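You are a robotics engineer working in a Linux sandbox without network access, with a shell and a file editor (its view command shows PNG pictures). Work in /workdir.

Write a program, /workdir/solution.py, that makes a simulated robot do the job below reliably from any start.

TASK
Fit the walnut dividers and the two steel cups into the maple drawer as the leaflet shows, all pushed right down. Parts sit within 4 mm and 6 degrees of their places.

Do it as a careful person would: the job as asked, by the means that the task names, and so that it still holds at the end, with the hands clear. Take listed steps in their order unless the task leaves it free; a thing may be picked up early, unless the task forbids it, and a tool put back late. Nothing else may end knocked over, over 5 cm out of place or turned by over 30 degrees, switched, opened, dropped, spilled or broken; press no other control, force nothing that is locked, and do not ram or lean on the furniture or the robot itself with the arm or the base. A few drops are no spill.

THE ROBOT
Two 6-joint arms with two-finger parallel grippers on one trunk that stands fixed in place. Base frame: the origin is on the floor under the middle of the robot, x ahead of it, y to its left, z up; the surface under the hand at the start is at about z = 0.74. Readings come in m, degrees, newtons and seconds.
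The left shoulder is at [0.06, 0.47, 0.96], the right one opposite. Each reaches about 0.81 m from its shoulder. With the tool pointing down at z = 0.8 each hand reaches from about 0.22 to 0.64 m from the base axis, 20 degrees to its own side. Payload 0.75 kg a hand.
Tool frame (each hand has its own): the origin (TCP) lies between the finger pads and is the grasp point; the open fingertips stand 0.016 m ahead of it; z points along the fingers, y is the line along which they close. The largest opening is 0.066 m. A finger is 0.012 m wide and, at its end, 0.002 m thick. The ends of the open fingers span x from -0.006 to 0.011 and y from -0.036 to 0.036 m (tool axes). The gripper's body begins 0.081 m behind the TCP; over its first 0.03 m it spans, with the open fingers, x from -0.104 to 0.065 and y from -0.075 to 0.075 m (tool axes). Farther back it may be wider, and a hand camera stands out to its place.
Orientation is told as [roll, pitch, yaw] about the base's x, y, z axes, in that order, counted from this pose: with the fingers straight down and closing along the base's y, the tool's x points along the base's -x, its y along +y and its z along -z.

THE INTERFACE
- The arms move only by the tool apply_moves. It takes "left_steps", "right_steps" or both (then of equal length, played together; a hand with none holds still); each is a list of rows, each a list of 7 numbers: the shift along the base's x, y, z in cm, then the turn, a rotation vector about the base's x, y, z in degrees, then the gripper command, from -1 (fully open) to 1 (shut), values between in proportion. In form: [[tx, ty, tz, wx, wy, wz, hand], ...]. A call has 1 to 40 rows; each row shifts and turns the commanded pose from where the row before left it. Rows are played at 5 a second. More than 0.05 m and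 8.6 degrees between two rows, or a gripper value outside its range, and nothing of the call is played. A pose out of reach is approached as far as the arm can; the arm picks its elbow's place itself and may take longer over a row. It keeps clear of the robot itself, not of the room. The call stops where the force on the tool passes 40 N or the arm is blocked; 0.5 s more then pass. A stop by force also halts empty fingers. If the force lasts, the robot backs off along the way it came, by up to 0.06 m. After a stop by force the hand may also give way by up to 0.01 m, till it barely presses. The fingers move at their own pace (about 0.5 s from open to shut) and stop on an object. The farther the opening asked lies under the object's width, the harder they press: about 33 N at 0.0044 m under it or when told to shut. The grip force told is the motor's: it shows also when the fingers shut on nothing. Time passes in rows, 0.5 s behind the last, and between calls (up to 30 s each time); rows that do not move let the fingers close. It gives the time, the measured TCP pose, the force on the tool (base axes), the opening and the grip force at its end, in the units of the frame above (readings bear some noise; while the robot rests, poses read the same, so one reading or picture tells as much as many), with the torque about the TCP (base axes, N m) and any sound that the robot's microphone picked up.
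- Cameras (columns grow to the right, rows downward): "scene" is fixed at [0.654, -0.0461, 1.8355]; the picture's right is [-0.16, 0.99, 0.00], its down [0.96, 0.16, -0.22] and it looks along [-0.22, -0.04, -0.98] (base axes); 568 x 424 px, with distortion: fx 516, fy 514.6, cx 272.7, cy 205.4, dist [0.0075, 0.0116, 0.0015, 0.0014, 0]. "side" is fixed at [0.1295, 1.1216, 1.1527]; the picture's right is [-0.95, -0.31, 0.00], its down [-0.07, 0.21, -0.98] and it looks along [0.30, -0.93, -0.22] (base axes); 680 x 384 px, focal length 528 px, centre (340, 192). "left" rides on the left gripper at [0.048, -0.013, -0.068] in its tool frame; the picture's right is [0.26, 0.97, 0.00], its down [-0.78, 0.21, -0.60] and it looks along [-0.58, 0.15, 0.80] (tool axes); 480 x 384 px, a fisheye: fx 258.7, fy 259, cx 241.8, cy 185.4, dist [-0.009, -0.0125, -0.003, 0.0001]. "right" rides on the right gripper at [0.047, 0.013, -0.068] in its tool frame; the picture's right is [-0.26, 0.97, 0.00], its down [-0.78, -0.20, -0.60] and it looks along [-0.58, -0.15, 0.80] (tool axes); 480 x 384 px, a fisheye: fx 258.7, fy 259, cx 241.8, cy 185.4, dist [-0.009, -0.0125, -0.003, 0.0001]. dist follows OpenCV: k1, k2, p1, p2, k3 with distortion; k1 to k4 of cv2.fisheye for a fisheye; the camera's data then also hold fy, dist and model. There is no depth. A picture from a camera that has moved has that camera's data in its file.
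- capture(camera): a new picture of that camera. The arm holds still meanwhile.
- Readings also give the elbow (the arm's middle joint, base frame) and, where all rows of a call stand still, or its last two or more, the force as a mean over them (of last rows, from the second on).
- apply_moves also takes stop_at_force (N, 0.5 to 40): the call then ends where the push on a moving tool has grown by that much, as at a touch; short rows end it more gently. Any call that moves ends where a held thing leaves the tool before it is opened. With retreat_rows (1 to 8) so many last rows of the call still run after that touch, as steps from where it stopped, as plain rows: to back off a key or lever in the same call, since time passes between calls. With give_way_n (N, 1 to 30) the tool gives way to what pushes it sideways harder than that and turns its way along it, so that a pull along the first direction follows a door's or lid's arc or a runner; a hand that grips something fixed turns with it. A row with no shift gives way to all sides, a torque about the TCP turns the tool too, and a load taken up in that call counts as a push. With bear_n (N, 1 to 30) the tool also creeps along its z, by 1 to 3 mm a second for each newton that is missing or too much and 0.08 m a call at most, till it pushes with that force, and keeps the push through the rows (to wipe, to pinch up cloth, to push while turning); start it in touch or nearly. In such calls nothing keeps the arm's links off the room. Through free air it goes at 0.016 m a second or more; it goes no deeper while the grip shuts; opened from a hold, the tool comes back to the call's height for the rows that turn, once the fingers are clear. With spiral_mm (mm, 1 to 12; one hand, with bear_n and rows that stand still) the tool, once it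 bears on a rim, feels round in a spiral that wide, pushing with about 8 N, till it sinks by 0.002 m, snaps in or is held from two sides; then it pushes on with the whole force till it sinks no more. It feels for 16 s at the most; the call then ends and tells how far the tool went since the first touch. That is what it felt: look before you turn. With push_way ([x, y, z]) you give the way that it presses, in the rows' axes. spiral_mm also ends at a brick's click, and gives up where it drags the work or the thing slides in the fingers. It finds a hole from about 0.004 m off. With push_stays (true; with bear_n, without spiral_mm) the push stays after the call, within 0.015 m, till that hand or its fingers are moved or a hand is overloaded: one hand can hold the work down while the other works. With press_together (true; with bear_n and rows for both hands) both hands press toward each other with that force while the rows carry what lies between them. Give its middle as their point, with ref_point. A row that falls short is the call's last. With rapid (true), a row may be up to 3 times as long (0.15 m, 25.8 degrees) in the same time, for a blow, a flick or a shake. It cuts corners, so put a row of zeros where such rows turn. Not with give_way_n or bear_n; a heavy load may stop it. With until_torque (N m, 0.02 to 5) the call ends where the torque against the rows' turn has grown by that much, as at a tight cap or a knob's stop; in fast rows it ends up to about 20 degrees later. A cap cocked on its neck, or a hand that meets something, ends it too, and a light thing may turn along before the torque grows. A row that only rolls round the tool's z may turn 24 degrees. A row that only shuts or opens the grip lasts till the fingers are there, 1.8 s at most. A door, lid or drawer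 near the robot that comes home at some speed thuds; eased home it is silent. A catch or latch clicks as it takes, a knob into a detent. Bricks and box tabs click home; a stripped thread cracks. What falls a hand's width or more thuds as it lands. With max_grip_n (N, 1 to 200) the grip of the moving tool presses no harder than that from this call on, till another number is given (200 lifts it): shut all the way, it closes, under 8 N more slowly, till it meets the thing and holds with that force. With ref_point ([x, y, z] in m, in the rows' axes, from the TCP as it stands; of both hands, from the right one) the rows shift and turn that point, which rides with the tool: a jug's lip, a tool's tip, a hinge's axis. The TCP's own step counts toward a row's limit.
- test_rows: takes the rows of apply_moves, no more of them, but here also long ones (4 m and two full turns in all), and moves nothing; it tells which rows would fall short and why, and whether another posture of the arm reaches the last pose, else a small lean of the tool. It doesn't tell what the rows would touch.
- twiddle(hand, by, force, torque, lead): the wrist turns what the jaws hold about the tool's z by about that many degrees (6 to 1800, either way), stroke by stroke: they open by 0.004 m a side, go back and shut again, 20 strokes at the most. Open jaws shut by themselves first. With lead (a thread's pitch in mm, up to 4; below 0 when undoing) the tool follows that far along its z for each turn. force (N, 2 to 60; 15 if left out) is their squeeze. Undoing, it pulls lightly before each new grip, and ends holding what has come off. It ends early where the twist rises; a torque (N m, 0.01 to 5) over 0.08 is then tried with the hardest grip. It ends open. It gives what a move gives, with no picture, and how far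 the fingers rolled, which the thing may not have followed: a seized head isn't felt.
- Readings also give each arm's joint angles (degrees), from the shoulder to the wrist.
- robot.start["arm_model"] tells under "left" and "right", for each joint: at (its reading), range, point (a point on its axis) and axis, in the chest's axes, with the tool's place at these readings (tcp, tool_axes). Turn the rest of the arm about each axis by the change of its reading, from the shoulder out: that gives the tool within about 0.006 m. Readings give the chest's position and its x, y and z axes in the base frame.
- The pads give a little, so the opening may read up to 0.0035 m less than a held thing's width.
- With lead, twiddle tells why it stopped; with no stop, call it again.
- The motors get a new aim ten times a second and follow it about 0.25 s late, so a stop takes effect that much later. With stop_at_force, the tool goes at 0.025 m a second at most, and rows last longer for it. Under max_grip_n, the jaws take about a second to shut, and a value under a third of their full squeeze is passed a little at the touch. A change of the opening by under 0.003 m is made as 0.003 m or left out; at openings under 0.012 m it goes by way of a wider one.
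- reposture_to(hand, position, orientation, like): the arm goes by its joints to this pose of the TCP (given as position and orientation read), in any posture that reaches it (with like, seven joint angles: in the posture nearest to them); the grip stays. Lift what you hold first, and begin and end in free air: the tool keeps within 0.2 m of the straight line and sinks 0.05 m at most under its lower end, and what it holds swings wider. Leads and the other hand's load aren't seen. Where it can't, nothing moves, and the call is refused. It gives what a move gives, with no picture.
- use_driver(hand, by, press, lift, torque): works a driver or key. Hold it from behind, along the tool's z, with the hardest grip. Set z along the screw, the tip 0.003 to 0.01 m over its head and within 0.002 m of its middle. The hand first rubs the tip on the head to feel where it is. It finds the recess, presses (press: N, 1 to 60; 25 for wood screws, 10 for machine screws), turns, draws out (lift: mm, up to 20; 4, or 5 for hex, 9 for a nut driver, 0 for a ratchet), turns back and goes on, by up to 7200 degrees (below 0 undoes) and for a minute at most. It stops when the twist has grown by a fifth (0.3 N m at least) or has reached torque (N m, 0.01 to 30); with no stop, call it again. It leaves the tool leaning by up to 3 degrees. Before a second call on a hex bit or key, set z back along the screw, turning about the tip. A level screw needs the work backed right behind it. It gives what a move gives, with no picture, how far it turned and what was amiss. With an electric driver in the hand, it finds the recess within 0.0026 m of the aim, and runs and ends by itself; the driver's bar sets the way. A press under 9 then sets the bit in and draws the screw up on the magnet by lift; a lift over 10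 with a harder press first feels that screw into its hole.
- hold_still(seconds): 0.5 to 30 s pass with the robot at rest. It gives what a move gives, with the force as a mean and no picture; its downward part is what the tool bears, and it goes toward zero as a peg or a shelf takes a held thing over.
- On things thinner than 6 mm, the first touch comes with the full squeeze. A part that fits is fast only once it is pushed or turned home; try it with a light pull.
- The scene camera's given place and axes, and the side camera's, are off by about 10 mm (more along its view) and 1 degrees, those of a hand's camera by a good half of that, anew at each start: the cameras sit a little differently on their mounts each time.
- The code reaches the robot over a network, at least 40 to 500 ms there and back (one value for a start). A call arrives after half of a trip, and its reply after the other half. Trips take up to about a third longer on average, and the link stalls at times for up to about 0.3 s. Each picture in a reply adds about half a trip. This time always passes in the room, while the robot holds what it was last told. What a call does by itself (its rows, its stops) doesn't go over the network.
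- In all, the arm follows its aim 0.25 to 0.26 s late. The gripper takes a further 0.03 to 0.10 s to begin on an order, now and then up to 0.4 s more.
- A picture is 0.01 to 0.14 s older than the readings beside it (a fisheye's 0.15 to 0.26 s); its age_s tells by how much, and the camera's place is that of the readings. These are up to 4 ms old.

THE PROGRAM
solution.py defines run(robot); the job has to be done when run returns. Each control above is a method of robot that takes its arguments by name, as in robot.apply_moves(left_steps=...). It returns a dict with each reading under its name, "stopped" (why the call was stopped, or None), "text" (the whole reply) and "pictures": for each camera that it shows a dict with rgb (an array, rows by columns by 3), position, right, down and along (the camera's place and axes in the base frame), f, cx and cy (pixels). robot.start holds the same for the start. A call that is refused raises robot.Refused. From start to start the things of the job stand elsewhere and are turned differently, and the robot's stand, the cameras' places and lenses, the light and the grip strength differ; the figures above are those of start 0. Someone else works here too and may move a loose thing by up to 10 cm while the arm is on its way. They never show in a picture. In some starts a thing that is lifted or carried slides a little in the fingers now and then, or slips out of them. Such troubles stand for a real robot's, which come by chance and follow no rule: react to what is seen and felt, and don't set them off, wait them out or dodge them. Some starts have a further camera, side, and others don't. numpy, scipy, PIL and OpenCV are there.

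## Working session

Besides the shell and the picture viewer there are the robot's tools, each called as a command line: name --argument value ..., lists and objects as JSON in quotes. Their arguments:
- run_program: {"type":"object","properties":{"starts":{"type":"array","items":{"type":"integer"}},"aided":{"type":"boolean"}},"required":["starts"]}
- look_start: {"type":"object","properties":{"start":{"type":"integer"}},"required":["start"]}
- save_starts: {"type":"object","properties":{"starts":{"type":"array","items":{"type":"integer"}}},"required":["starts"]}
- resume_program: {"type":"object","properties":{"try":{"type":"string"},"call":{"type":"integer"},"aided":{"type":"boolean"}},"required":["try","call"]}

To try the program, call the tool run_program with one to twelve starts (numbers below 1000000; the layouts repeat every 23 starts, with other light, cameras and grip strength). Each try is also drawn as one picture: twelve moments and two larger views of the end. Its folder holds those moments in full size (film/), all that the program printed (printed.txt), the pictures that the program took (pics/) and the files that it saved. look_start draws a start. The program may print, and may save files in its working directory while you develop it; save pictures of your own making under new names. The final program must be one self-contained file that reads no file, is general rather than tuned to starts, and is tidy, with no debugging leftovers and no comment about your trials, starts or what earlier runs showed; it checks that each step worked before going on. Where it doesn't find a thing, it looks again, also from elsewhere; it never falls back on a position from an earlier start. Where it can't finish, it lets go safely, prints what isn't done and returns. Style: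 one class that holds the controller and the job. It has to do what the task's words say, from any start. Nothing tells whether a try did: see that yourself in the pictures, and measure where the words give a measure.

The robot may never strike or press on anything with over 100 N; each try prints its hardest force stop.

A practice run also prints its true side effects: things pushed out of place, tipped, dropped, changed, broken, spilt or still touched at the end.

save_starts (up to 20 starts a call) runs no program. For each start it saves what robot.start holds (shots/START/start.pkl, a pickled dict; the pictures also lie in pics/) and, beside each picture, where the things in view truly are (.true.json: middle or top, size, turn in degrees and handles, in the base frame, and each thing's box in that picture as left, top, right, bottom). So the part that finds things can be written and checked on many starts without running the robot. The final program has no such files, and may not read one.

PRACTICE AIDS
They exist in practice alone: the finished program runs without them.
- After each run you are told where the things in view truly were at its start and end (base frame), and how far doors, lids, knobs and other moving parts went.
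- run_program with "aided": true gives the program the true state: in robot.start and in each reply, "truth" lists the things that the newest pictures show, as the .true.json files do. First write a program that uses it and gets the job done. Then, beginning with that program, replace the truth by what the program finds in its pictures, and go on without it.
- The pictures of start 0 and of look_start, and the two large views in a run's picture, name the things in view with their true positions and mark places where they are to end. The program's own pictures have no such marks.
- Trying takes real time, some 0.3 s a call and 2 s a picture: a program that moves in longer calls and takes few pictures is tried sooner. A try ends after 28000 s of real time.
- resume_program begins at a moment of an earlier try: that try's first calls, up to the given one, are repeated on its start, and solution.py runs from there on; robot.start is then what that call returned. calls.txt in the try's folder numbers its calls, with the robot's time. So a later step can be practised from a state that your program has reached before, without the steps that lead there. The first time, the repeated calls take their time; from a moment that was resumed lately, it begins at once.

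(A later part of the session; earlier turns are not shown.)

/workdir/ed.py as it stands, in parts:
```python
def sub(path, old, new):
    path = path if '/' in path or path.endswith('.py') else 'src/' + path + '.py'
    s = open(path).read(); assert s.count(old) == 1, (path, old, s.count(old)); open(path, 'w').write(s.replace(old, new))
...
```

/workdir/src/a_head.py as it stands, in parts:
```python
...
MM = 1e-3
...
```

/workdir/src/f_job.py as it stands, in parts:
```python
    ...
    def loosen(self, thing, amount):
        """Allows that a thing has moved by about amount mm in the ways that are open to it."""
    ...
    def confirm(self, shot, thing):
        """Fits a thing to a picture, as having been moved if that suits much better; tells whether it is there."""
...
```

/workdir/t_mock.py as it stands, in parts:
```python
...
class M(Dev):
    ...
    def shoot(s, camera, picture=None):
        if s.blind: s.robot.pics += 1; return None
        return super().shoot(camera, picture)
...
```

```bash
cd /workdir; cat src/c_find.py src/d_move.py src/e_plan.py
```

```text
    # Finding: a thing's pattern is slid and turned over the picture, as it looks from straight above.

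    def cues(self, shot, height):
        """What a picture shows on the chart's cells at a height in mm, as maps from 0 to 1."""
        points = apply(inverse(shot.camera.pose), CHART + [0, 0, height * MM])
        pixels = project(shot.picture, points).astype(np.float32)
        colours = cv2.remap(shot.image, pixels, None, cv2.INTER_LINEAR)
        seen = cv2.remap(shot.clear.astype(np.uint8), pixels, None, cv2.INTER_NEAREST) * (points[..., 2] > 0)
        suits, logs = self.materials(colours), np.log(colours + 0.025)
        blue = logs[..., 2] - logs[..., 0]
        table = ramp(blue - np.percentile(blue[(seen > 0) & (colours[..., 1] > 0.3)], 94), -0.19, -0.07)
        ridge = cv2.morphologyEx(logs[..., 1], cv2.MORPH_TOPHAT, np.ones((5, 5), np.uint8))
        maps = dict(wood=np.maximum(suits[MAPLE], suits[WALNUT]), walnut=suits[WALNUT],
                    paint=suits[PAINT] * (1 - table), steel=suits[STEEL] * (1 - table), rim=suits[STEEL] * ramp(ridge, 0.05, 0.6),
                    table=table, thing=1 - table)
        return {name: values * seen for name, values in maps.items()}

    def pattern(self, thing):
        """Layers of cue, height, margin and rectangles (middles and half sizes), in mm, and the turns to try."""
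        u, v = HALF_U + WALL, HALF_V + WALL
        if thing.kind == "drawer":
            return [("wood", 70, 18, [(0, 0, u, v)]), ("paint", 95, 18, [(-u - 9, 0, 10, 137)])], range(0, 360, 4)
        if thing.kind == "leaflet":
            return [("thing", 15, 20, [(-80, 0, 17, 210)]), ("paint", 70, 25, [(-45, 0, 65, 210)])], range(-40, 41, 4)
        if thing.kind == "cup":
            return [("steel", 55, 20, [(0, 0, 28, 28)]),
                    ("rim", 72, 7, [(26, 0, 2, 27), (-26, 0, 2, 27), (0, 26, 27, 2), (0, -26, 27, 2)])], range(0, 90, 5)
        bars = [(*part.local[:2, 3] / MM, PART_SIZES[part.kind][0] / 2, 7) for part in self.family(thing)]
        return [("walnut", 42, 16, bars), ("wood", 6, 15, [(0, 0, *RESTS[thing.kind][0])] + bars)], range(0, 360, 4)

    def vacant(self, thing):
        """Which cells of the chart lie on the table and under no other thing that has been found."""
        free = self.table_top.copy()
        for other in self.things:
            if other is not thing:
                points = apply(inverse(other.pose), CHART)[..., :2]
                free &= ((points < other.shape.boxes[:, 0, :2].min(0)) | (points > other.shape.boxes[:, 1, :2].max(0))).any(2)
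        return free.astype(np.float32)

    def sightings(self, shot, thing):
        """The few level poses on the table at which a thing's pattern stands out most."""
        layers, yaws = self.pattern(thing)
        vacant, scores = self.vacant(thing), np.ones((len(yaws), *CHART.shape[:2]), np.float32)
        for cue, height, margin, rectangles in layers:
            values = self.cues(shot, height)[cue].astype(np.float32)
            middles, halves = np.array(rectangles).reshape(-1, 2, 2).transpose(1, 0, 2)
            reach = int((np.linalg.norm(np.abs(middles) + halves, axis=1).max() + margin) * MM / CELL)
            cells = np.moveaxis(np.mgrid[-reach:reach + 1, -reach:reach + 1], 0, -1) * CELL / MM
            for score, yaw in zip(scores, yaws):
                outside = (np.abs((cells @ turn(z=yaw * DEG)[:2, :2])[:, :, None] - middles) - halves).max(3).min(2)
                inside = ramp(outside, 1.5, -1.5)
                band = (1 - inside) * (outside < margin)
                score *= np.maximum(cv2.filter2D(values, -1, inside / inside.sum() - band / band.sum()), 0.01)
                if cue == layers[0][0]:
                    score *= ramp(cv2.filter2D(vacant, -1, inside / inside.sum()), 0.6, 0.9)
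        poses, least = [], max(0.5 * scores.max(), 0.015)
        while len(poses) < 4 and scores.max() > least:
            index, row, column = np.unravel_index(scores.argmax(), scores.shape)
            poses.append(shift(*CHART[row, column]) @ turn(z=yaws[index] * DEG) @ shift(z=-thing.shape.boxes[:, 0, 2].min()))
            self.last_scores.append(scores.max())
            alike = np.abs((np.subtract(yaws, yaws[index]) + 180) % 360 - 180) < 100
            scores[alike, max(row - 12, 0):row + 13, max(column - 12, 0):column + 13] = 0
        return poses

    def outline_table(self, shot):
        """Marks the cells of the chart that lie within the outline of the blue table."""
        blue = cv2.morphologyEx((self.cues(shot, 0)["table"] > 0.5).astype(np.uint8), cv2.MORPH_OPEN, np.ones((3, 3), np.uint8))
        _, labels, stats, _ = cv2.connectedComponentsWithStats(blue)
        areas = stats[1:, cv2.CC_STAT_AREA]
        cells = np.argwhere(np.isin(labels, 1 + np.flatnonzero(areas > 0.15 * areas.max())))
        self.table_top = cv2.fillConvexPoly(np.zeros_like(blue), cv2.convexHull(cells[:, ::-1].astype(np.int32)), 1) > 0

    def locate(self, thing, shot):
        """Puts a thing where a picture shows it best, with the camera's error; tells whether it was there."""
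        before = self.remember()
        best, least = before, self.enough(thing) - 0.1
        for pose in self.sightings(shot, thing):
            self.recall(before)
            self.settle(thing, None, pose, (4, 4, 0.3), (0.1, 0.1, 3))
            link = np.eye(len(self.doubt))
            link[thing.slot] += np.diag([1, 1, 0, 0, 0, 1]) @ np.linalg.solve(
                carry(pose, pose[:3, 3]), self.levers(shot.camera, pose[:3, 3]))
            self.doubt = link @ self.doubt @ link.T
            share = 1.0 if thing.kind == "leaflet" else self.fit(shot, self.family(thing))
            if share > least:
                best, least = self.remember(), share + 0.12
            if least > 1:
                break
        self.recall(best)
        self.things += [thing] * (best is not before and thing not in self.things)
        return best is not before

    # Moving: paths are joint angles, and the commands make up for the joints' sag and friction.

    def send(self, arm, rows, **options):
        """Plays rows and takes in the readings; raises if the arm was stopped or lost what it held."""
        for first in range(0, len(rows), 40):
            reply = self.robot.apply_moves(**{arm.name + "_steps": [[*map(float, row), arm.grip] for row in rows[first:first + 40]]}, **options)
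            for each in self.arms:
                angles = backward(each, self.reading(reply, each.name))
                travel = np.abs(angles - each.angles) @ [1, 1, 1, 0.3, 0.5, 0.15]
                self.doubt[each.slot, each.slot] += np.eye(6) * (0.006 * travel) ** 2
                each.angles, each.gap, each.force = angles, reply[each.name + "_finger_gap"], np.array(reply[each.name + "_wrist_force"])
            self.refresh()
            if reply["stopped"]:
                arm.aim = command(arm, arm.angles, 0)[0]
                raise Setback(f"the {arm.name} arm was stopped: {reply['stopped']}")

    def play(self, arm, path, pressing=False):
        """Moves an arm along a path, and learns from where it stops unless it may have been pressing."""
        rows, start, anchor, leads = [], arm.angles, arm.angles, arm.leads
        for angles in path - arm.errors:
            moved = np.abs(angles - anchor) > 0.06 * DEG
            leads, anchor = np.where(moved, np.sign(angles - anchor), leads), np.where(moved, angles, anchor)
            aim = command(arm, angles, leads)[0]
            twist = twist_between(arm.aim, aim) / np.repeat([0.01, DEG], 3)
            pieces = int(max(np.linalg.norm(twist[:3]) / 4.8, np.linalg.norm(twist[3:]) / 8.4)) + 1
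            rows += [twist / pieces] * pieces
            arm.aim = aim
        self.send(arm, rows + [np.zeros(6)])
        middle, friction = command(arm, arm.angles, 0)
        lags = np.clip((backward(arm, arm.aim) - backward(arm, middle)) / friction, -1, 1)
        arm.leads = np.where(np.abs(arm.angles - start) > friction, leads, lags)
        if not pressing:
            miss = twist_between(command(arm, arm.angles, arm.leads)[0], arm.aim)
            arm.bias = arm.bias + miss * (0.3 + 0.6 * ramp(np.linalg.norm(miss[:3]), 3.5 * MM, 8 * MM))

    def open_to(self, arm, gap):
        grip = float(np.clip(1 - 2 * gap / FULL_GAP, -1, 1))
        if grip != arm.grip:
            arm.grip = grip
            self.send(arm, [np.zeros(6)] * 2)

    def slide(self, arm, goal, step=20 * MM, pressing=False):
        """Takes the tool to goal along a straight line."""
        twist = twist_between(arm.pose, goal)
        count = int(max(np.linalg.norm(twist[:3]) / step, np.linalg.norm(twist[3:]) / (5 * DEG))) + 1
        path = backward(arm, np.array([motion(twist * (i + 1) / count, arm.pose[:3, 3]) @ arm.pose for i in range(count)]))
        if ((path < JOINT_RANGE[0] - 7 * DEG) | (path > JOINT_RANGE[1] + 5 * DEG)).any():
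            raise Setback(f"the {arm.name} arm does not reach")
        self.play(arm, path, pressing)

    def clearance(self, shape, poses, ignore=()):
        """The gap, up to 6 cm, between shape at each of poses and the things that are not in a hand."""
        gaps = np.full(len(poses), 60 * MM)
        for thing in self.nodes:
            if thing.shape and thing.kind != "hand" and thing not in ignore and thing.parent not in self.arms:
                hulls = [Record(boxes=np.array([[s.boxes[:, 0].min(0), s.boxes[:, 1].max(0)]])) for s in (shape, thing.shape)]
                near = distance(hulls[0], poses, hulls[1], thing.pose) < gaps
                if near.any():
                    gaps[near] = np.minimum(gaps[near], distance(shape, poses[near], thing.shape, thing.pose))
        return gaps

    def other(self, arm):
        return self.arms[arm is self.arms[0]]

    def apart(self, arm, path, drop=0.0):
        """The gap between the two arms at each posture of path, with the other one so much lower."""
        other = self.other(arm)
        beside = self.pieces(other, [other.angles + other.errors])
        return np.min([distance(*own, shape, shift(z=-drop) @ poses[0])
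                       for own, (shape, poses) in product(self.pieces(arm, path), beside)], 0)

    def pieces(self, arm, path):
        """The shapes of the hand, the forearm and the load, with their poses along path."""
        tools, _, forearms = map(np.array, zip(*[forward(arm, angles) for angles in path]))
        load = [(arm.held.shape, tools @ arm.held.local)] if arm.held else []
        return [(arm.shape, tools), (self.shapes["forearm"], forearms), *load]

    def room(self, arm, path):
        """The gap that an arm leaves to everything else at each posture of path."""
        return np.min([self.clearance(*piece) for piece in self.pieces(arm, path)] + [self.apart(arm, path)], 0)

    def travel(self, arm, goal):
        """Takes the tool to goal by the first of some joint paths that keeps clear of everything."""
        start, end = arm.angles + arm.errors, backward(arm, goal)
        other = self.other(arm)
        if not other.held and min(self.apart(arm, [end]), self.apart(arm, [end], -0.1), self.apart(arm, [(start + end) / 2])) < 40 * MM:
            self.park(other)
        needed = min(25 * MM, 0.75 * self.room(arm, [start, end]).min())
        up, back = np.array([0, -12, 0, 0, 12, 0]) * DEG, np.array([0, -28, 35, 0, -7, 0]) * DEG
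        random = np.random.default_rng(0)
        exits, entries = ([here, here + up, here + back, here + up + back, backward(arm, pose @ shift(z=-90 * MM))]
                          for here, pose in ((start, arm.pose), (end, goal)))
        detours = (start + end) / 2 + back + random.normal(size=(40, 6)) * [0.2, 0.2, 0.3, 0.4, 0.3, 1.0]
        routes = [[], *product(exits, entries), *product(detours), *product(exits[-1:], detours, entries[-1:])]
        paths = []
        for route in routes:
            stops, path = [start, *[np.clip(stop, *JOINT_RANGE) for stop in route], end], []
            for a, b in zip(stops, stops[1:]):
                path += list(np.linspace(a, b, int(np.linalg.norm((b - a) * [2.2, 2.2, 1.8, 1, 1.2, 1]) / (6.5 * DEG)) + 2)[1:])
            paths.append(np.array(path))
        for path in sorted(paths, key=len):
            if self.room(arm, path).min() >= needed:
                return self.play(arm, path)
        raise Setback(f"the {arm.name} arm finds no free way")

    def park(self, arm):
        goal = shift(*arm.shoulder) @ shift(0.17, 0.1 * arm.side, 0.12) @ turn(y=np.pi)
        if np.linalg.norm(goal[:3, 3] - arm.pose[:3, 3]) > 50 * MM:
            self.travel(arm, goal)

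    def watch(self, arm, target, facing, drop=0.0):
        """Takes an arm's camera to where it sees target along facing or against it, clear of the other arm's way down."""
        eye = shift(*arm.camera.local[:3, 3]) @ turn(y=-20 * DEG)
        options = np.array(list(product(np.arange(0, 360, 15), (25, 38, 50), (0, 30, 150, 180, 210, 330), (0.2, 0.25, 0.31))))
        angles = np.c_[options[:, 0], 90 + options[:, 1], options[:, 2]]
        sights = np.tile(np.eye(4), (len(options), 1, 1))
        sights[:, :3, :3] = Rotation.from_euler("ZYZ", angles, degrees=True).as_matrix()
        sights[:, :3, 3] = target - options[:, 3:] * sights[:, :3, 2]
        tools = np.concatenate([sights @ inverse(eye), arm.pose[None]])
        sights, postures = tools @ eye, backward(arm, tools)
        lines = target - sights[:, :3, 3]
        ranges = np.linalg.norm(lines, axis=1)
        costs = (strain(arm, tools) + 4 * (1 - np.abs(lines @ facing) / ranges) + 8 * np.abs(ranges - 0.2) + 2 * np.abs(sights[:, 2, 1])
                 + 20 * (1 - (lines * sights[:, :3, 2]).sum(1) / ranges) + 0.15 * np.linalg.norm(postures - arm.angles, axis=1))
        costs[-1] -= 0.6
        for index in np.argsort(costs)[:min(150, np.isfinite(costs).sum())]:
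            posture = postures[index:index + 1]
            if min(self.room(arm, posture), self.apart(arm, posture, drop), self.apart(arm, posture, drop / 2)) > 35 * MM:
                if index < len(options):
                    self.open_to(arm, FULL_GAP)
                    self.travel(arm, tools[index])
                return
        self.park(arm)

    # Planning: which hand takes a part where, and whether it has to be handed over.

    def grips(self, kind):
        """Tool poses in a part's axes that pinch solid wood or steel near its top, with their widths and costs."""
        length, thickness, height = np.array(PART_SIZES[kind]) * MM
        edges = [(shift(z=height / 2 - depth * MM), thickness, extra) for depth, extra in ((10, 0), (4, 1.0))]
        if kind == "cup":
            edges = [(turn(z=yaw * DEG) @ shift(z=height / 2 - depth * MM), length, 0) for yaw, depth in product((0, 90), (3, 18))]
            edges += [(turn(z=yaw * DEG) @ shift(0, (length - SHEET * MM) / 2, height / 2 - depth * MM), SHEET * MM, extra)
                      for yaw, (depth, extra) in product((0, 90, 180, 270), ((3, 0.3), (-1, 1.5)))]
        spacing = 10 * MM if length > 0.1 else 5 * MM
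        steps = int((length / 2 - 10 * MM) / spacing + 1e-6)
        options = np.array(list(product((0, 180), np.arange(-75, 76, 7.5), np.arange(-steps, steps + 1) * spacing)))
        costs = (options[:, 1] / 35) ** 2 + (WEIGHTS[kind] * options[:, 2] / 0.03) ** 2 + (options[:, 2] / length) ** 2
        shape, grips = self.shapes[kind], []
        for edge, width, extra in edges:
            poses = np.array([edge @ turn(z=yaw * DEG) @ shift(along) @ turn(y=np.pi + lean * DEG) for yaw, lean, along in options])
            pads = np.array([(x * MM, width / 2 - 0.5 * MM, z * MM, 1) for x, z in ((0, 5), (0, 15), (-7, 6), (7, 6))])
            points = (poses @ pads.T).transpose(0, 2, 1)[:, :, None, :3]
            points[:, 2:, :, 2] = np.minimum(points[:, 2:, :, 2], height / 2 - MM)
            sound = ((points >= shape.boxes[:, 0]) & (points <= shape.boxes[:, 1])).all(3).any(2).all(1)
            sound &= distance(hand_shape(openings(width)[0]), poses, shape, np.eye(4)) > MM
            sound &= distance(hand_shape(width, fingers=False), poses, shape, np.eye(4)) > 6 * MM
            grips += [(pose, width, cost + extra) for pose, cost in zip(poses[sound], costs[sound])]
        return np.rec.array(grips, GRIP)

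    def grip_costs(self, arm, part, pose, grips, rise, placing=False):
        """What it costs an arm to hold a part at pose, and that much higher, by each grip; infinite where it cannot."""
        tools = pose @ grips.pose
        costs = np.maximum(strain(arm, tools), strain(arm, shift(z=rise) @ tools))
        for width in np.unique(grips.width):
            free = np.isfinite(costs) & (grips.width == width)
            room = self.clearance(hand_shape(openings(width)[placing]), tools[free], [part])
            costs[free] += np.where(room > 2 * MM, ramp(room, 9 * MM, 2 * MM), np.inf)
        return costs

    def place_options(self, arm, part, place, grips):
        """For each grip: the cost of fitting the part with it, the part's pose in the drawer and its height on release."""
        costs, choices = np.full(len(grips), np.inf), [None] * len(grips)
        turns = {"cross": (0,), "cup": (0, 90, 180, 270)}.get(part.kind, (0, 180))
        for yaw, lift in product(turns, np.array([0, 5, 10, 14, 18, 24]) * MM):
            local, better = place.local @ turn(z=yaw * DEG), np.flatnonzero(costs > 120 * lift)
            found = 120 * lift + self.grip_costs(arm, part, shift(z=lift) @ self.drawer.pose @ local, grips[better],
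                                                 place.mouth + HOVER - lift, placing=True)
            for index in better[found < costs[better]]:
                choices[index] = Record(place=place, local=local, lift=lift)
            costs[better] = np.minimum(costs[better], found)
        return costs, choices

    @staticmethod
    def pairs(grips, totals, limit):
        """The pairs of grips with which two hands can meet and part, by rising total cost up to limit."""
        order = np.flatnonzero(totals < limit)
        order, body = order[np.argsort(totals.flat[order])], hand_shape(0, fingers=False, sweep=70)
        for batch in np.split(order, range(2000, len(order), 2000)):
            first, second = np.unravel_index(batch, totals.shape)
            relative = inverse(grips.pose[first]) @ grips.pose[second]
            gaps = distance(body, relative, body, np.eye(4))
            for widths in product(np.unique(grips.width), repeat=2):
                chosen = (gaps > 7 * MM) & (grips.width[first] == widths[0]) & (grips.width[second] == widths[1])
                gaps[chosen] = distance(hand_shape(openings(widths[1])[0], sweep=70), relative[chosen],
                                        hand_shape(openings(widths[0])[1], sweep=70), np.eye(4))
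            yield from zip(first[gaps > 7 * MM], second[gaps > 7 * MM])

    def meeting(self, part, giver, first, taker, second):
        """The best pose over the table at which two hands can hold a part at these tool poses, or None."""
        middle, downward = (first[:3, 3] + second[:3, 3]) / 2, first[:3, 2] + second[:3, 2]
        poses = MEETINGS @ frame(Rotation.align_vectors([[0, 0, -1]], [downward])[0].as_matrix()) @ shift(*-middle)
        hands = (giver, first), (taker, second)
        costs = 10 * (MEETINGS[:, 2, 3] - TABLE) + sum(
            np.maximum(strain(arm, poses @ grip), strain(arm, poses @ grip @ shift(z=-70 * MM))) for arm, grip in hands)
        for pose in poses[np.argsort(costs)[:min(30, np.isfinite(costs).sum())], None]:
            own, other = ([(hand_shape(FULL_GAP), pose @ grip),
                           (self.shapes["forearm"], forward(arm, backward(arm, pose[0] @ grip))[2][None])] for arm, grip in hands)
            if (all(distance(*piece, shape, at[0]) > 35 * MM for piece, (shape, at) in list(product(own, other))[1:])
                    and all(self.clearance(*piece, [part]) > 35 * MM for piece in (own[0], other[0], (part.shape, pose)))):
                return pose[0]
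        return None

    def route(self, part, grips, picks, puts):
        """The cheapest way for a part to one place, or at least to the other hand, given each arm's costs of the grips."""
        best = Record(cost=100.0, part=part, giver=None)
        for arm, pick, (put, seats) in zip(self.arms, picks, puts):
            index = np.argmin(pick + put)
            if pick[index] + put[index] < best.cost:
                best = Record(cost=pick[index] + put[index], part=part, giver=arm, taker=arm, first=grips[index], seat=seats[index])
        for limit, (giver, pick), (taker, (put, seats)) in product((np.inf, 20), zip(self.arms, picks), zip(self.arms, puts)):
            if giver is not taker:
                totals = 2.5 + 0.5 * pick[:, None] + grips.cost + np.minimum(put, limit)
                for first, second in islice(self.pairs(grips, totals, best.cost), 20):
                    meeting = self.meeting(part, giver, grips.pose[first], taker, grips.pose[second])
                    if meeting is not None:
                        best = Record(cost=totals[first, second], part=part, giver=giver, taker=taker, first=grips[first],
                                      second=grips[second], meeting=meeting, seat=seats[second])
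                        break
        return best

    def plan(self, kind):
        """The route of the next part of a kind, such that the other one keeps a good route too."""
        parts = [part for part in self.parts if part.kind == kind and part.parent is not self.drawer]
        places = [place for place in self.places if place.kind == kind and not place.part]
        holder = next((arm for arm in self.arms if arm.held), None)
        grips = self.grips(kind)
        if holder:
            skew = np.linalg.norm(twist_between(holder.intended, inverse(holder.held.local))[3:])
            grips = np.rec.array([(inverse(holder.held.local), holder.width, np.inf), *grips.tolist()], GRIP)
        puts = [[self.place_options(arm, parts[0], place, grips) for arm in self.arms] for place in places]
        routes = []
        for part in parts:
            if holder and part is holder.held:
                picks = np.full((2, len(grips)), np.inf)
                picks[self.arms.index(holder), 0] = (skew / (8 * DEG)) ** 2
            else:
                picks = [grips.cost + self.grip_costs(arm, part, part.pose, grips, 60 * MM) for arm in self.arms]
            routes.append([self.route(part, grips, picks, each) for each in puts])
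        shares = min(([row[index] for row, index in zip(routes, order)] for order in permutations(range(len(places)))),
                     key=lambda chosen: sum(route.cost for route in chosen))
        best = min((route for route in shares if not holder or route.part is holder.held), key=lambda route: route.cost)
        if not best.giver:
            raise Setback(f"no hand can bring the {NAMES[kind]} to its place")
        return best
```

```bash
cd /workdir; cat src/f_job.py src/z_dev.py; cat t_mock.py
```

```text
    # Looking: the estimate is confirmed before each step, and what is not there is sought.

    def loosen(self, thing, amount):
        """Allows that a thing has moved by about amount mm in the ways that are open to it."""
        if thing.parent in self.arms:
            across = np.abs(thing.local[1, :3])
            shifts, turns = 1 - 0.92 * across, 0.08 + 1.4 * across
        elif thing.parent is None:
            shifts, turns = (1, 1, 0), (0, 0, 1.5 if thing.kind == "cup" else 0.3)
        elif thing.parent is self.drawer:
            shifts, turns = (0.15, 0.1, 1), (0.15, 30 / PART_SIZES[thing.kind][0], 0.05)
        else:
            shifts, turns = (1, 0.5, 0.05), (1.2, 0.05, 0.2)
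        self.unsettle(thing, amount * np.array(shifts), amount * np.array(turns))

    @staticmethod
    def enough(thing):
        """The share of a thing's edges that a picture has to show."""
        return 0.52 if thing.kind == "cup" else 0.62

    def confirm(self, shot, thing):
        """Fits a thing to a picture, as having been moved if that suits much better; tells whether it is there."""
        before = self.remember()
        best, least = before, self.enough(thing)
        for amount in (0, 4, 12)[:3 if thing.parent else 2]:
            self.recall(before)
            self.loosen(thing, amount)
            share = self.fit(shot, self.family(thing))
            if share > least + 0.008 * amount:
                best, least = self.remember(), share + 0.07
            if least > 0.85:
                break
        self.recall(best)
        return best is not before

    def look(self, arm, part, slip=1.0):
        """Fits the drawer and a part that is going into it to the pictures of both hands; tells whether the part was seen."""
        self.loosen(self.drawer, 0.2)
        self.loosen(part, slip)
        shots = [self.shoot(each.camera) for each in (self.other(arm), arm)]
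        if not any([self.confirm(shot, self.drawer) for shot in shots]):
            raise Setback("the drawer is not where it was")
        return any([self.confirm(shot, part) for shot in shots])

    def seek(self, thing):
        """Finds a thing with the scene camera, or else with the free hands from several places."""
        if self.locate(thing, self.shoot(self.scene)):
            return
        for y, arm in product((0.1, 0.4, -0.1), self.arms):
            if not arm.held:
                self.travel(arm, shift(0.33, y * arm.side, 1.04) @ turn(y=np.pi))
                if self.locate(thing, self.shoot(arm.camera)):
                    return self.park(arm)
        raise Failure(f"the {NAMES[thing.kind]} was not found")

    def survey(self):
        """Finds all things from above, then lets each hand's camera see the drawer."""
        for arm in self.arms:
            self.park(arm)
        self.outline_table(self.shoot(self.scene))
        for kind in ("drawer", *RESTS, "leaflet", "cup", "cup"):
            thing = self.add(kind, None, shift(z=-1), 0, 0)
            if kind == "drawer":
                self.drawer = thing
            elif kind == "cup":
                self.parts.append(thing)
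            elif kind in RESTS:
                self.parts += [self.add(each, thing, shift(x * MM, y * MM, 31 * MM), (1, 0.4, 0.2), (0.5, 0.1, 0.2))
                               for each, x, y in RESTS[kind][1]]
            self.seek(thing)
        for arm in self.arms:
            shots = [self.shoot(arm.camera, self.robot.start["pictures"][arm.name])]
            for back, aside, height, yaw in ((0.14, 0.1, 1.0, 0), (0.08, 0.06, 0.93, -30)):
                self.travel(arm, shift(self.drawer.pose[0, 3] - back, self.drawer.pose[1, 3] + aside * arm.side, height)
                            @ turn(z=yaw * DEG * arm.side) @ turn(y=np.pi))
                shots.append(self.shoot(arm.camera))
                if len(shots) == 2:
                    self.calibrate(arm.camera, shots)
                if not self.confirm(shots[-1], self.drawer):
                    self.park(arm)
                    self.seek(self.drawer)
            self.park(arm)

    # The job.

    def take(self, arm, part, grip, away):
        """Comes at a part from the direction away, closes on it by the given grip and checks the hold."""
        self.open_to(arm, openings(grip.width)[0])
        self.travel(arm, shift(*away * 65 * MM) @ part.pose @ grip.pose)
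        rest = part.parent if part.parent and part.parent.kind in RESTS else None
        for thing in filter(None, (rest, part)):
            self.loosen(thing, 2)
        for height in (28 * MM, 0, 0):
            shot = self.shoot(arm.camera)
            if rest and len(self.family(rest)) > 1:
                self.confirm(shot, rest)
            if not self.confirm(shot, part):
                raise Setback(f"the {NAMES[part.kind]} is not where it should be")
            goal = shift(*away * height) @ part.pose @ grip.pose
            if np.linalg.norm(twist_between(arm.pose, goal)[:3]) > 2 * MM:
                self.slide(arm, goal)
        self.open_to(arm, 0)
        if abs(arm.gap - grip.width + 1.5 * MM) > 3 * MM:
            raise Setback(f"the {arm.name} hand missed the {NAMES[part.kind]}")
        error = twist_between(inverse(grip.pose), inverse(arm.pose) @ part.pose) * [1, 0, 1, 0, 1, 0]
        across = np.abs(grip.pose[:3, 1])
        self.settle(part, arm, motion(error, inverse(grip.pose)[:3, 3]) @ inverse(grip.pose), 1.2 - 0.9 * across, 0.4 + 1.1 * across)
        arm.held, arm.width, arm.intended = part, grip.width, grip.pose
        if part in self.things:
            self.things.remove(part)

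    def pick(self, plan):
        arm = plan.giver
        self.take(arm, plan.part, plan.first, np.array([0, 0, 1.0]))
        self.slide(arm, shift(z=70 * MM) @ arm.pose)
        if not self.holds(arm):
            raise Setback(f"the {NAMES[plan.part.kind]} did not come along")

    def holds(self, arm):
        """Tells by the opening whether the part is still in the hand, and sees how it sits there."""
        if arm.gap < max(arm.width - 4.5 * MM, 0.4 * MM):
            return False
        self.loosen(arm.held, 1.5)
        self.confirm(self.shoot(arm.camera), arm.held)
        return True

    def hand_over(self, plan):
        giver, taker, part = plan.giver, plan.taker, plan.part
        self.travel(giver, plan.meeting @ inverse(part.local))
        self.take(taker, part, plan.second, -(part.pose @ plan.second.pose)[:3, 2])
        giver.held = None
        self.open_to(giver, openings(giver.width)[1] + 6 * MM)
        self.slide(giver, giver.pose @ shift(z=-70 * MM))
        self.park(giver)
        if not self.holds(taker):
            raise Setback(f"the {NAMES[part.kind]} did not change hands")

    def offsets(self, part, local):
        """Where a part's two lower ends are from their seats: along, across and up."""
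        length, _, height = np.array(PART_SIZES[part.kind]) * MM
        ends = np.array([[-length / 2, 0, -height / 2], [length / 2, 0, -height / 2]])
        return apply(inverse(self.drawer.pose @ local) @ part.pose, ends) - ends

    def wiggle(self, arm, seat, ends, depth, size):
        """Lowers the held part by depth from the heights of its ends, circling so that it drops in where it can."""
        length, _, tall = np.array(PART_SIZES[arm.held.kind]) * MM
        slope = np.clip(ends[0] - ends[1], -4 * MM, 4 * MM)
        poses, rows = [], 30
        for row in range(1, rows + 1):
            swing = size * min(1, row / 3, (rows - row) / 3)
            foot = shift(0.7 * swing * np.sin(row * 0.8), swing * np.sin(row * 1.2),
                         ends.max() - abs(slope) / 2 - depth * row / rows - tall / 2)
            poses.append(foot @ turn(y=slope / length, z=swing / max(length, 0.12) * np.sin(row * 0.5)) @ shift(z=tall / 2))
        self.play(arm, backward(arm, self.drawer.pose @ seat.local @ np.array(poses) @ inverse(arm.held.local)), pressing=True)

    def lower(self, arm, seat, height, pressing=False):
        """Takes the held part to a height over its seat, and looks."""
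        self.slide(arm, self.drawer.pose @ seat.local @ shift(z=height) @ inverse(arm.held.local), (5 if pressing else 10) * MM, pressing)
        self.look(arm, arm.held)

    def sink(self, arm, seat):
        """Works the held part down from just over its grooves; tells whether it got all the way."""
        part, gates, stalls = arm.held, seat.place.gates, 0
        for step in range(16):
            before = self.offsets(part, seat.local)[:, 2]
            if before.mean() < seat.lift + 1.5 * MM and before.max() < seat.lift + 4 * MM:
                return True
            if stalls or step == 0:
                depth = (7 + 2 * stalls) * MM if stalls else before.max() - gates[0] + 9 * MM
                self.wiggle(arm, seat, before + MM, depth, (1.3 + 0.5 * stalls) * MM)
                self.look(arm, part)
                self.report(arm, part, seat, f"wiggle{stalls}")
            else:
                gate = max(gate for gate in (*gates, -1) if gate < before.max() + 6 * MM * (step == 1) - 2 * MM)
                self.lower(arm, seat, max(before.mean() - 22 * MM, min(gate, before.max()) - 7 * MM, seat.lift - 4 * MM), pressing=True)
                self.report(arm, part, seat, "down")
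            after = self.offsets(part, seat.local)[:, 2].max()
            caught = any(-2.5 * MM < after - gate < 2 * MM for gate in gates)
            stalls = stalls + 1 if caught or before.max() - after < 2 * MM else 0
            if stalls > 2:
                break
        return False

    def insert(self, arm, seat):
        part, place = arm.held, seat.place
        mouth = self.drawer.pose @ seat.local @ shift(z=place.mouth)
        self.travel(arm, shift(z=HOVER) @ mouth @ inverse(part.local))
        self.watch(self.other(arm), mouth[:3, 3], mouth[:3, 1], place.mouth + HOVER)
        if not self.look(arm, part, 3):
            raise Setback(f"the {NAMES[part.kind]} is not seen in the hand")
        for _ in range(2):
            for height in (14 * MM, 4 * MM):
                self.lower(arm, seat, place.mouth + height)
                self.report(arm, part, seat, "hover")
            if self.sink(arm, seat):
                break
        else:
            raise Setback(f"the {NAMES[part.kind]} did not go in")
        self.open_to(arm, openings(arm.width)[1])
        arm.held, place.part, place.local = None, part, seat.local
        self.settle(part, self.drawer, seat.local, (0.6, 0.4, 0), (0.5, 0, 0.2))
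        self.slide(arm, shift(z=75 * MM) @ arm.pose)
        self.look(arm, part, 2)
        self.report(arm, part, seat, "seated")
        self.judge(place)

    def judge(self, place):
        """Counts a place as open again if its part stands proud."""
        part = place.part
        if self.offsets(part, place.local)[:, 2].max() > 3 * MM:
            place.part = None
            self.settle(part, None, part.pose, 2, 1)
            raise Setback(f"the {NAMES[part.kind]} is not right down")

    def report(self, *what):
        pass

    def advance(self, kind):
        """Takes the next part of a kind one step on: into a hand, into the other hand or into the drawer."""
        plan = self.plan(kind)
        self.report(plan)
        if not plan.giver.held:
            self.pick(plan)
        elif plan.taker is not plan.giver:
            self.hand_over(plan)
        else:
            self.insert(plan.taker, plan.seat)

    def back_off(self):
        """Takes the hands out of what they have reached into, and the empty ones out of the way."""
        for arm in sorted(self.arms, key=lambda arm: bool(arm.held)):
            if arm.held and not self.holds(arm):
                raise Failure(f"the {NAMES[arm.held.kind]} was dropped")
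            if not arm.held and arm.grip > 0.99:
                self.open_to(arm, min(arm.gap + 14 * MM, FULL_GAP))
            posture = [arm.angles + arm.errors]
            if not arm.held and self.apart(arm, posture) < 25 * MM:
                self.slide(arm, arm.pose @ shift(z=-60 * MM))
            elif min(self.clearance(*piece)[0] for piece in self.pieces(arm, posture)) < 25 * MM:
                self.slide(arm, frame(arm.pose[:3, :3], np.r_[arm.pose[:2, 3], TABLE + 0.17]))
            if not arm.held:
                self.park(arm)

    def recover(self, kind):
        """Sees where everything is now; the drawer and the parts of a kind have to be found."""
        self.back_off()
        shot = self.shoot(self.scene)
        for thing in list(self.things):
            if thing.kind != "leaflet" and self.family(thing):
                self.loosen(thing, 2)
                if not self.confirm(shot, thing):
                    if thing is self.drawer or kind in [part.kind for part in self.family(thing)]:
                        self.seek(thing)
                    else:
                        self.locate(thing, shot)

    def set_down(self, arm):
        """Stands what a hand holds on a free spot of the table."""
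        part = arm.held
        height = PART_SIZES[part.kind][2] / 2 * MM
        poses = np.array([shift(*spot) @ turn(z=yaw * DEG) @ shift(z=height) for spot, yaw in
                          product(CHART[::12, ::12][self.table_top[::12, ::12]], range(0, 360, 30))])
        tools, table = poses @ inverse(part.local), [node for node in self.nodes if node.kind == "table"]
        room = np.minimum(self.clearance(part.shape, poses, table), self.clearance(hand_shape(FULL_GAP), tools))
        costs = strain(arm, tools) + strain(arm, shift(z=0.1) @ tools) - np.minimum(room, 25 * MM) / (5 * MM)
        best = np.argmin(costs + np.linalg.norm(poses[:, :2, 3] - self.drawer.pose[:2, 3], axis=1))
        self.travel(arm, shift(z=0.1) @ tools[best])
        self.slide(arm, tools[best], 10 * MM, pressing=True)
        self.open_to(arm, openings(arm.width)[0])
        arm.held = None
        self.settle(part, None, poses[best], 3, 2)
        self.slide(arm, shift(z=0.1) @ arm.pose)

    def fit_all(self):
        """Fills the places in the leaflet's order, through a few setbacks for each if need be."""
        tries = Counter()
        while place := next((place for place in self.places if not place.part), None):
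            stage = sum(bool(place.part) for place in self.places)
            tries[stage] += 1
            if tries[stage] > 12:
                raise Failure(f"a {NAMES[place.kind]} could not be fitted")
            try:
                self.advance(place.kind)
            except Setback as setback:
                print(f"{setback}; looking again")
                tries[stage] += 1
                self.recover(place.kind)

    def run(self):
        try:
            self.survey()
            self.fit_all()
        except Failure as failure:
            missing = ", ".join(NAMES[place.kind] for place in self.places if not place.part)
            print(f"Stopped because {failure}. Not fitted: {missing}.")
        for step, arm in product((self.set_down, self.park), self.arms):
            if step == self.park or arm.held:
                with suppress(Failure):
                    step(arm)

import pickle, time, traceback, sys
np.set_printoptions(precision=1, suppress=True, linewidth=220)
KIND = {'maple drawer': 'drawer', 'long divider': 'long', 'notched cross divider': 'cross', 'medium divider': 'medium', 'short divider': 'short', 'square steel cup': 'cup',
        'long divider rest': 'long rest', 'short divider rest': 'short rest', 'drawer leaflet': 'leaflet'}
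LOG = [None]
def log(*a): print(*a, file=LOG[0] or sys.stdout, flush=True)
class Spy:
    def __init__(s, robot): s.robot, s.start, s.calls, s.truth, s.time, s.pics, s.Refused = robot, robot.start, 0, robot.start.get('truth'), 0, 0, getattr(robot, 'Refused', ValueError)
    def __getattr__(s, name):
        def call(**k):
            r = getattr(s.robot, name)(**k); s.calls += 1; s.time = r.get('time', s.time); s.pics += name == 'capture'
            if r.get('truth'): s.truth = r['truth']
            if r.get('stopped'): log('   STOPPED', s.calls, r['stopped'])
            if 'sound' in r.get('text', ''): log('   SOUND', s.calls, [l for l in r['text'].split('\n') if 'sound' in l])
            return r
        return call
class Dev(DrawerFitter):
    def __init__(s, robot):
        s.snaps, s.moves, s.coin = [], [], np.random.default_rng(int(time.time()))
        super().__init__(Spy(robot))
    def truth_survey(s):
        th = s.robot.truth; th = th['things'] if isinstance(th, dict) else th
        P = {}
        for t in th: P.setdefault(KIND.get(t['name']), []).append(shift(*t['centre'][:2], TABLE) @ turn(z=t['yaw'] * DEG))
        shot = s.shoot(s.scene, s.robot.start['pictures']['scene']); s.outline_table(shot)
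        s.drawer = s.add('drawer', None, P['drawer'][0] @ shift(.018), (3, 3, .3), (.1, .1, 1)); s.things.append(s.drawer)
        for kind, (_, slots) in RESTS.items():
            pose = P[kind][0] @ turn(z=np.pi / 2) if kind in P else P['long'][0] @ shift(y=-.0797) if kind == 'long rest' else P['medium'][0] @ shift(-.055, -.0275)
            rest = s.add(kind, None, pose, (3, 3, .3), (.1, .1, 1)); s.things.append(rest)
            s.parts += [s.add(k, rest, shift(x * MM, y * MM, 31 * MM), (1, .4, .2), (.5, .1, .2)) for k, x, y in slots]
        s.parts += [s.add('cup', None, p @ shift(z=36 * MM), (3, 3, .3), (.1, .1, 2)) for p in P['cup']]; s.things += s.parts[-2:]
        leaf = s.add('leaflet', None, P['leaflet'][0] @ turn(z=np.pi / 2) if 'leaflet' in P else np.eye(4), 0, 0)
        if 'leaflet' not in P: s.locate(leaf, shot)
    def fit(s, shot, bodies):
        s.snaps.append(pickle.dumps(dict(nodes=[{**vars(n), 'shape': None, 'parent': n.parent and n.parent.slot.start // 6, 'held': None, 'camera': None} for n in s.nodes], doubt=s.doubt.astype('f4'),
                       pic=getattr(shot, 'number', 0), cam=shot.camera.slot.start // 6, bodies=[b.slot.start // 6 for b in bodies], call=s.robot.calls)))
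        before = bodies[0].pose; cam = shot.camera.pose
        r = super().fit(shot, bodies)
        tw = twist_between(before, cam @ inverse(shot.camera.pose) @ bodies[0].pose) / np.repeat([MM, DEG], 3)
        s.last_note = getattr(s, 'last_note', '') + '%.2f,' % r
        if VERBOSE: log('    fit#%d %s %s %.2f' % (len(s.snaps) - 1, shot.camera.name, '+'.join(sorted({b.kind for b in bodies[:2]})), r), tw)
        return r
    def confirm(s, shot, thing):
        r = super().confirm(shot, thing)
        if not r: log('    REFUSED', shot.camera.name, thing.kind)
        return r
    def shoot(s, camera, picture=None):
        shot = super().shoot(camera, picture); shot.number = 0 if picture else s.robot.pics
        return shot
    def play(s, arm, path, pressing=False):
        a0, b0, s0 = arm.angles, arm.bias, arm.leads
        super().play(arm, path, pressing)
        s.moves.append(dict(arm=arm.name, start=a0, path=path - arm.errors, end=arm.angles, bias=b0, slack=s0, aim=arm.aim, pressing=pressing, force=arm.force, call=s.robot.calls, held=arm.held and arm.held.kind))
    def recover(s, kind):
        log('[%d %.0fs] SETBACK' % (s.robot.calls, s.robot.time), repr(sys.exc_info()[1])); super().recover(kind)
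    def locate(s, thing, shot):
        s.last_scores = []; r = super().locate(thing, shot)
        log('locate', thing.kind, shot.camera.name, r, np.round(s.last_scores, 2).tolist(), thing.pose[:3, 3] / MM, '%.0f' % (np.arctan2(thing.pose[1, 0], thing.pose[0, 0]) / DEG)); return r
    def report(s, arm, part=None, seat=None, words=None):
        head = '[%d %.0fs]' % (s.robot.calls, s.robot.time)
        if part is None:
            plan = arm; d = lambda g: 'at=%.0f,%.0f w=%.0f lean=%.0f cam=%+d' % (*g.pose[:2, 3] / MM, g.width / MM, np.degrees(np.arcsin(np.clip(g.pose[0, 2] + g.pose[1, 2], -1, 1))), np.sign(g.pose[0, 0] + g.pose[1, 0]))
            two = plan.taker is not plan.giver
            log(head, 'PLAN', plan.part.kind, 'held' if plan.giver.held else 'pick', 'cost %.1f' % plan.cost, plan.giver.name, d(plan.first), *((plan.taker.name, d(plan.second)) if two else ()),
                *(('lift %.0f' % (plan.seat.lift / MM), plan.seat.local[:2, 3] / MM) if plan.seat else ()))
            return
        o = s.offsets(part, seat.local) / MM
        tilt = twist_between(inverse(arm.intended), part.local) / np.repeat([MM, DEG], 3) if arm.held else ''
        log(head, '%-7s' % words, part.kind, o[0], o[1], 'F', arm.force, 'inhand', tilt)
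VERBOSE = True
def run(robot):
    LOG[0] = open('log.txt', 'w'); job = Dev(robot); t0 = time.time()
    try: job.run()
    except Exception: traceback.print_exc(file=LOG[0]); print(repr(sys.exc_info()[1]))
    print('placed', sum(bool(p.part) for p in job.places), 'sim %.0f' % job.robot.time, 'real', round(time.time() - t0), 'cpu', round(time.process_time()), 'pics', job.robot.pics)
    LOG[0].close(); pickle.dump((job.snaps, job.moves), open('snaps.pkl', 'wb'))
import sys, json, pickle, time, traceback; from solution import *
import solution; solution.VERBOSE = False
class Mock:
    def __init__(s, st):
        s.start = st; s.pose = {n: DrawerFitter.reading(st, n) for n in ('left', 'right')}; s.gap = dict(left=.066, right=.066); s.t = 0; s.width = dict(left=0, right=0)
    def apply_moves(s, **k):
        for n in s.pose:
            for r in k.get(n + '_steps', []):
                assert np.linalg.norm(r[:3]) <= 5 and np.linalg.norm(r[3:6]) <= 8.6, r
                s.pose[n] = motion(np.r_[np.array(r[:3]) / 100, np.radians(r[3:6])], s.pose[n][:3, 3]) @ s.pose[n]; s.t += .2
                s.gap[n] = max((1 - r[6]) / 2 * .066, s.width[n])
        s.t += 1; o = dict(stopped=None, time=s.t, text='')
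        for n in s.pose:
            o[n + '_position'] = s.pose[n][:3, 3]; o[n + '_orientation'] = Rotation.from_matrix(s.pose[n][:3, :3] @ np.diag([-1., 1, -1])).as_euler('xyz', degrees=True)
            o[n + '_finger_gap'] = s.gap[n]; o[n + '_wrist_force'] = [0, 0, 0]; o[n + '_gripper_force'] = 30
        return o
class M(Dev):
    blind = False
    def shoot(s, camera, picture=None):
        if s.blind: s.robot.pics += 1; return None
        return super().shoot(camera, picture)
    def fit(s, shot, bodies, *a, **k):
        return 1.0 if s.blind else super().fit(shot, bodies)
    def take(s, arm, part, grip, *a):
        s.robot.robot.width[arm.name] = max(grip.width - MM, 0); return super().take(arm, part, grip, *a)
    def recover(s, kind): raise RuntimeError(repr(sys.exc_info()[1]))
    def report(s, plan, *a):
        if a: return
        if V: super().report(plan)
        if plan.giver.held: s.log.append('%s%s%.1f/%s' % ('>' if plan.taker is not plan.giver else '', plan.taker.name[0], plan.cost, plan.seat and round(plan.seat.lift / MM)))
        else: s.log.append('|%s:%s' % (plan.part.kind[:2] + 'w' * bool(plan.first.width < .003), plan.giver.name[0]))
    def watch(s, arm, target, facing, *a):
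        super().watch(arm, target, facing, *a); l = target - arm.camera.pose[:3, 3]; d = np.linalg.norm(l)
        s.log[-1] += '(%.0f,%.0f)' % (d * 100, np.degrees(np.arccos(abs(l @ facing) / d)))
def mk(s):
    st = pickle.load(open(f'shots/{s}/start.pkl', 'rb')); th = json.load(open(f'shots/{s}/pics/000_scene.true.json'))['things']
    for c in ('left', 'right'): th += [t for t in json.load(open(f'shots/{s}/pics/000_{c}.true.json'))['things'] if t['centre'] not in [u['centre'] for u in th]]
    st['truth'] = th
    return M(Mock(st))
V = '-v' in sys.argv
if __name__ == '__main__':
    solution.FRICTION[:] = 1e-6; solution.SAG[:] = 0; solution.DRAG[:] = 0
    for s in [int(a) for a in sys.argv[1:] if a != '-v'] or range(23):
        j = mk(s); j.log = []; t0 = time.time()
        import io, contextlib
        with contextlib.redirect_stdout(io.StringIO()): j.truth_survey()
        j.blind = True; j.survey = lambda: [j.park(a) for a in j.arms]
        try: j.run()
        except Exception as e: j.log.append('FAIL ' + repr(e) + ' ' + '>'.join(f.name for f in traceback.extract_tb(e.__traceback__)[2:]))
        print(s, 'sim %.0f pics %d cpu %.0f' % (j.robot.time, j.robot.pics, time.time() - t0), ' '.join(j.log).replace(' |', '|'), flush=True)
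```

```bash
cd /workdir; cat ed.py; cat build.sh; python - <<'E'
from ed import *
sub('f_job', '''        """Tells by the opening whether the part is still in the hand, and sees how it sits there."""
        if arm.gap < max(arm.width - 4.5 * MM, 0.4 * MM):
            return False
        self.loosen(arm.held, 1.5)
        self.confirm(self.shoot(arm.camera), arm.held)
        return True
''', '''        """Sees how the part sits in the hand, and tells whether it is there: by the opening, unless it is too thin."""
        self.loosen(arm.held, 1.5)
        seen = self.confirm(self.shoot(arm.camera), arm.held)
        return arm.gap > max(arm.width - 4.5 * MM, 0.4 * MM) or seen and arm.width < 5 * MM
''')
E
./build.sh; timeout 500 python t_mock.py 6 11 10
```

```text
def sub(path, old, new):
    path = path if '/' in path or path.endswith('.py') else 'src/' + path + '.py'
    s = open(path).read(); assert s.count(old) == 1, (path, old, s.count(old)); open(path, 'w').write(s.replace(old, new))
def between(path, first, last, new):
    path = path if '/' in path or path.endswith('.py') else 'src/' + path + '.py'
    s = open(path).read(); assert s.count(first) == 1, (path, first, s.count(first)); a = s.index(first); b = s.index(last, a) if last else len(s)
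    open(path, 'w').write(s[:a] + new + s[b:])
#!/bin/bash
cd /workdir && cat src/[a-y]_*.py src/z_dev.py > solution.py && python -c "import solution"
6 sim 611 pics 202 cpu 26 |lo:r r0.5/0(25,25)|lo:r r2.0/0(31,20)|cr:r r0.2/0(25,25)|cr:r >l3.4/0 l0.0/0(25,25)|me:l l0.0/0(25,25)|me:l l0.0/0(25,25)|sh:l l0.0/0(25,25)|sh:l l1.4/0(25,25)|cuw:l l0.7/5(31,25)|cuw:l l2.4/5(25,28)
11 sim 639 pics 206 cpu 25 |lo:r r1.8/0(25,26)|lo:r >l3.9/0 l0.0/0(20,26)|cr:r r0.0/0(20,26)|cr:r >l3.4/0 l0.0/0(25,26)|me:l l0.1/0(25,26)|me:l l0.1/0(31,21)|sh:l l0.1/0(25,26)|sh:l l2.9/5(25,26)|cuw:l l0.9/5(31,33)|cuw:l l4.1/18(20,26)
no hand can bring the medium divider to its place; looking again
10 sim 318 pics 104 cpu 12 |lo:r r0.0/0(25,26)|lo:r r0.0/0(31,21)|cr:r r0.0/0(25,26)|cr:r r2.1/5(25,26)|me:l >r3.6/0 r0.3/0(25,26) FAIL RuntimeError("Setback('no hand can bring the medium divider to its place')") fit_all>recover
```

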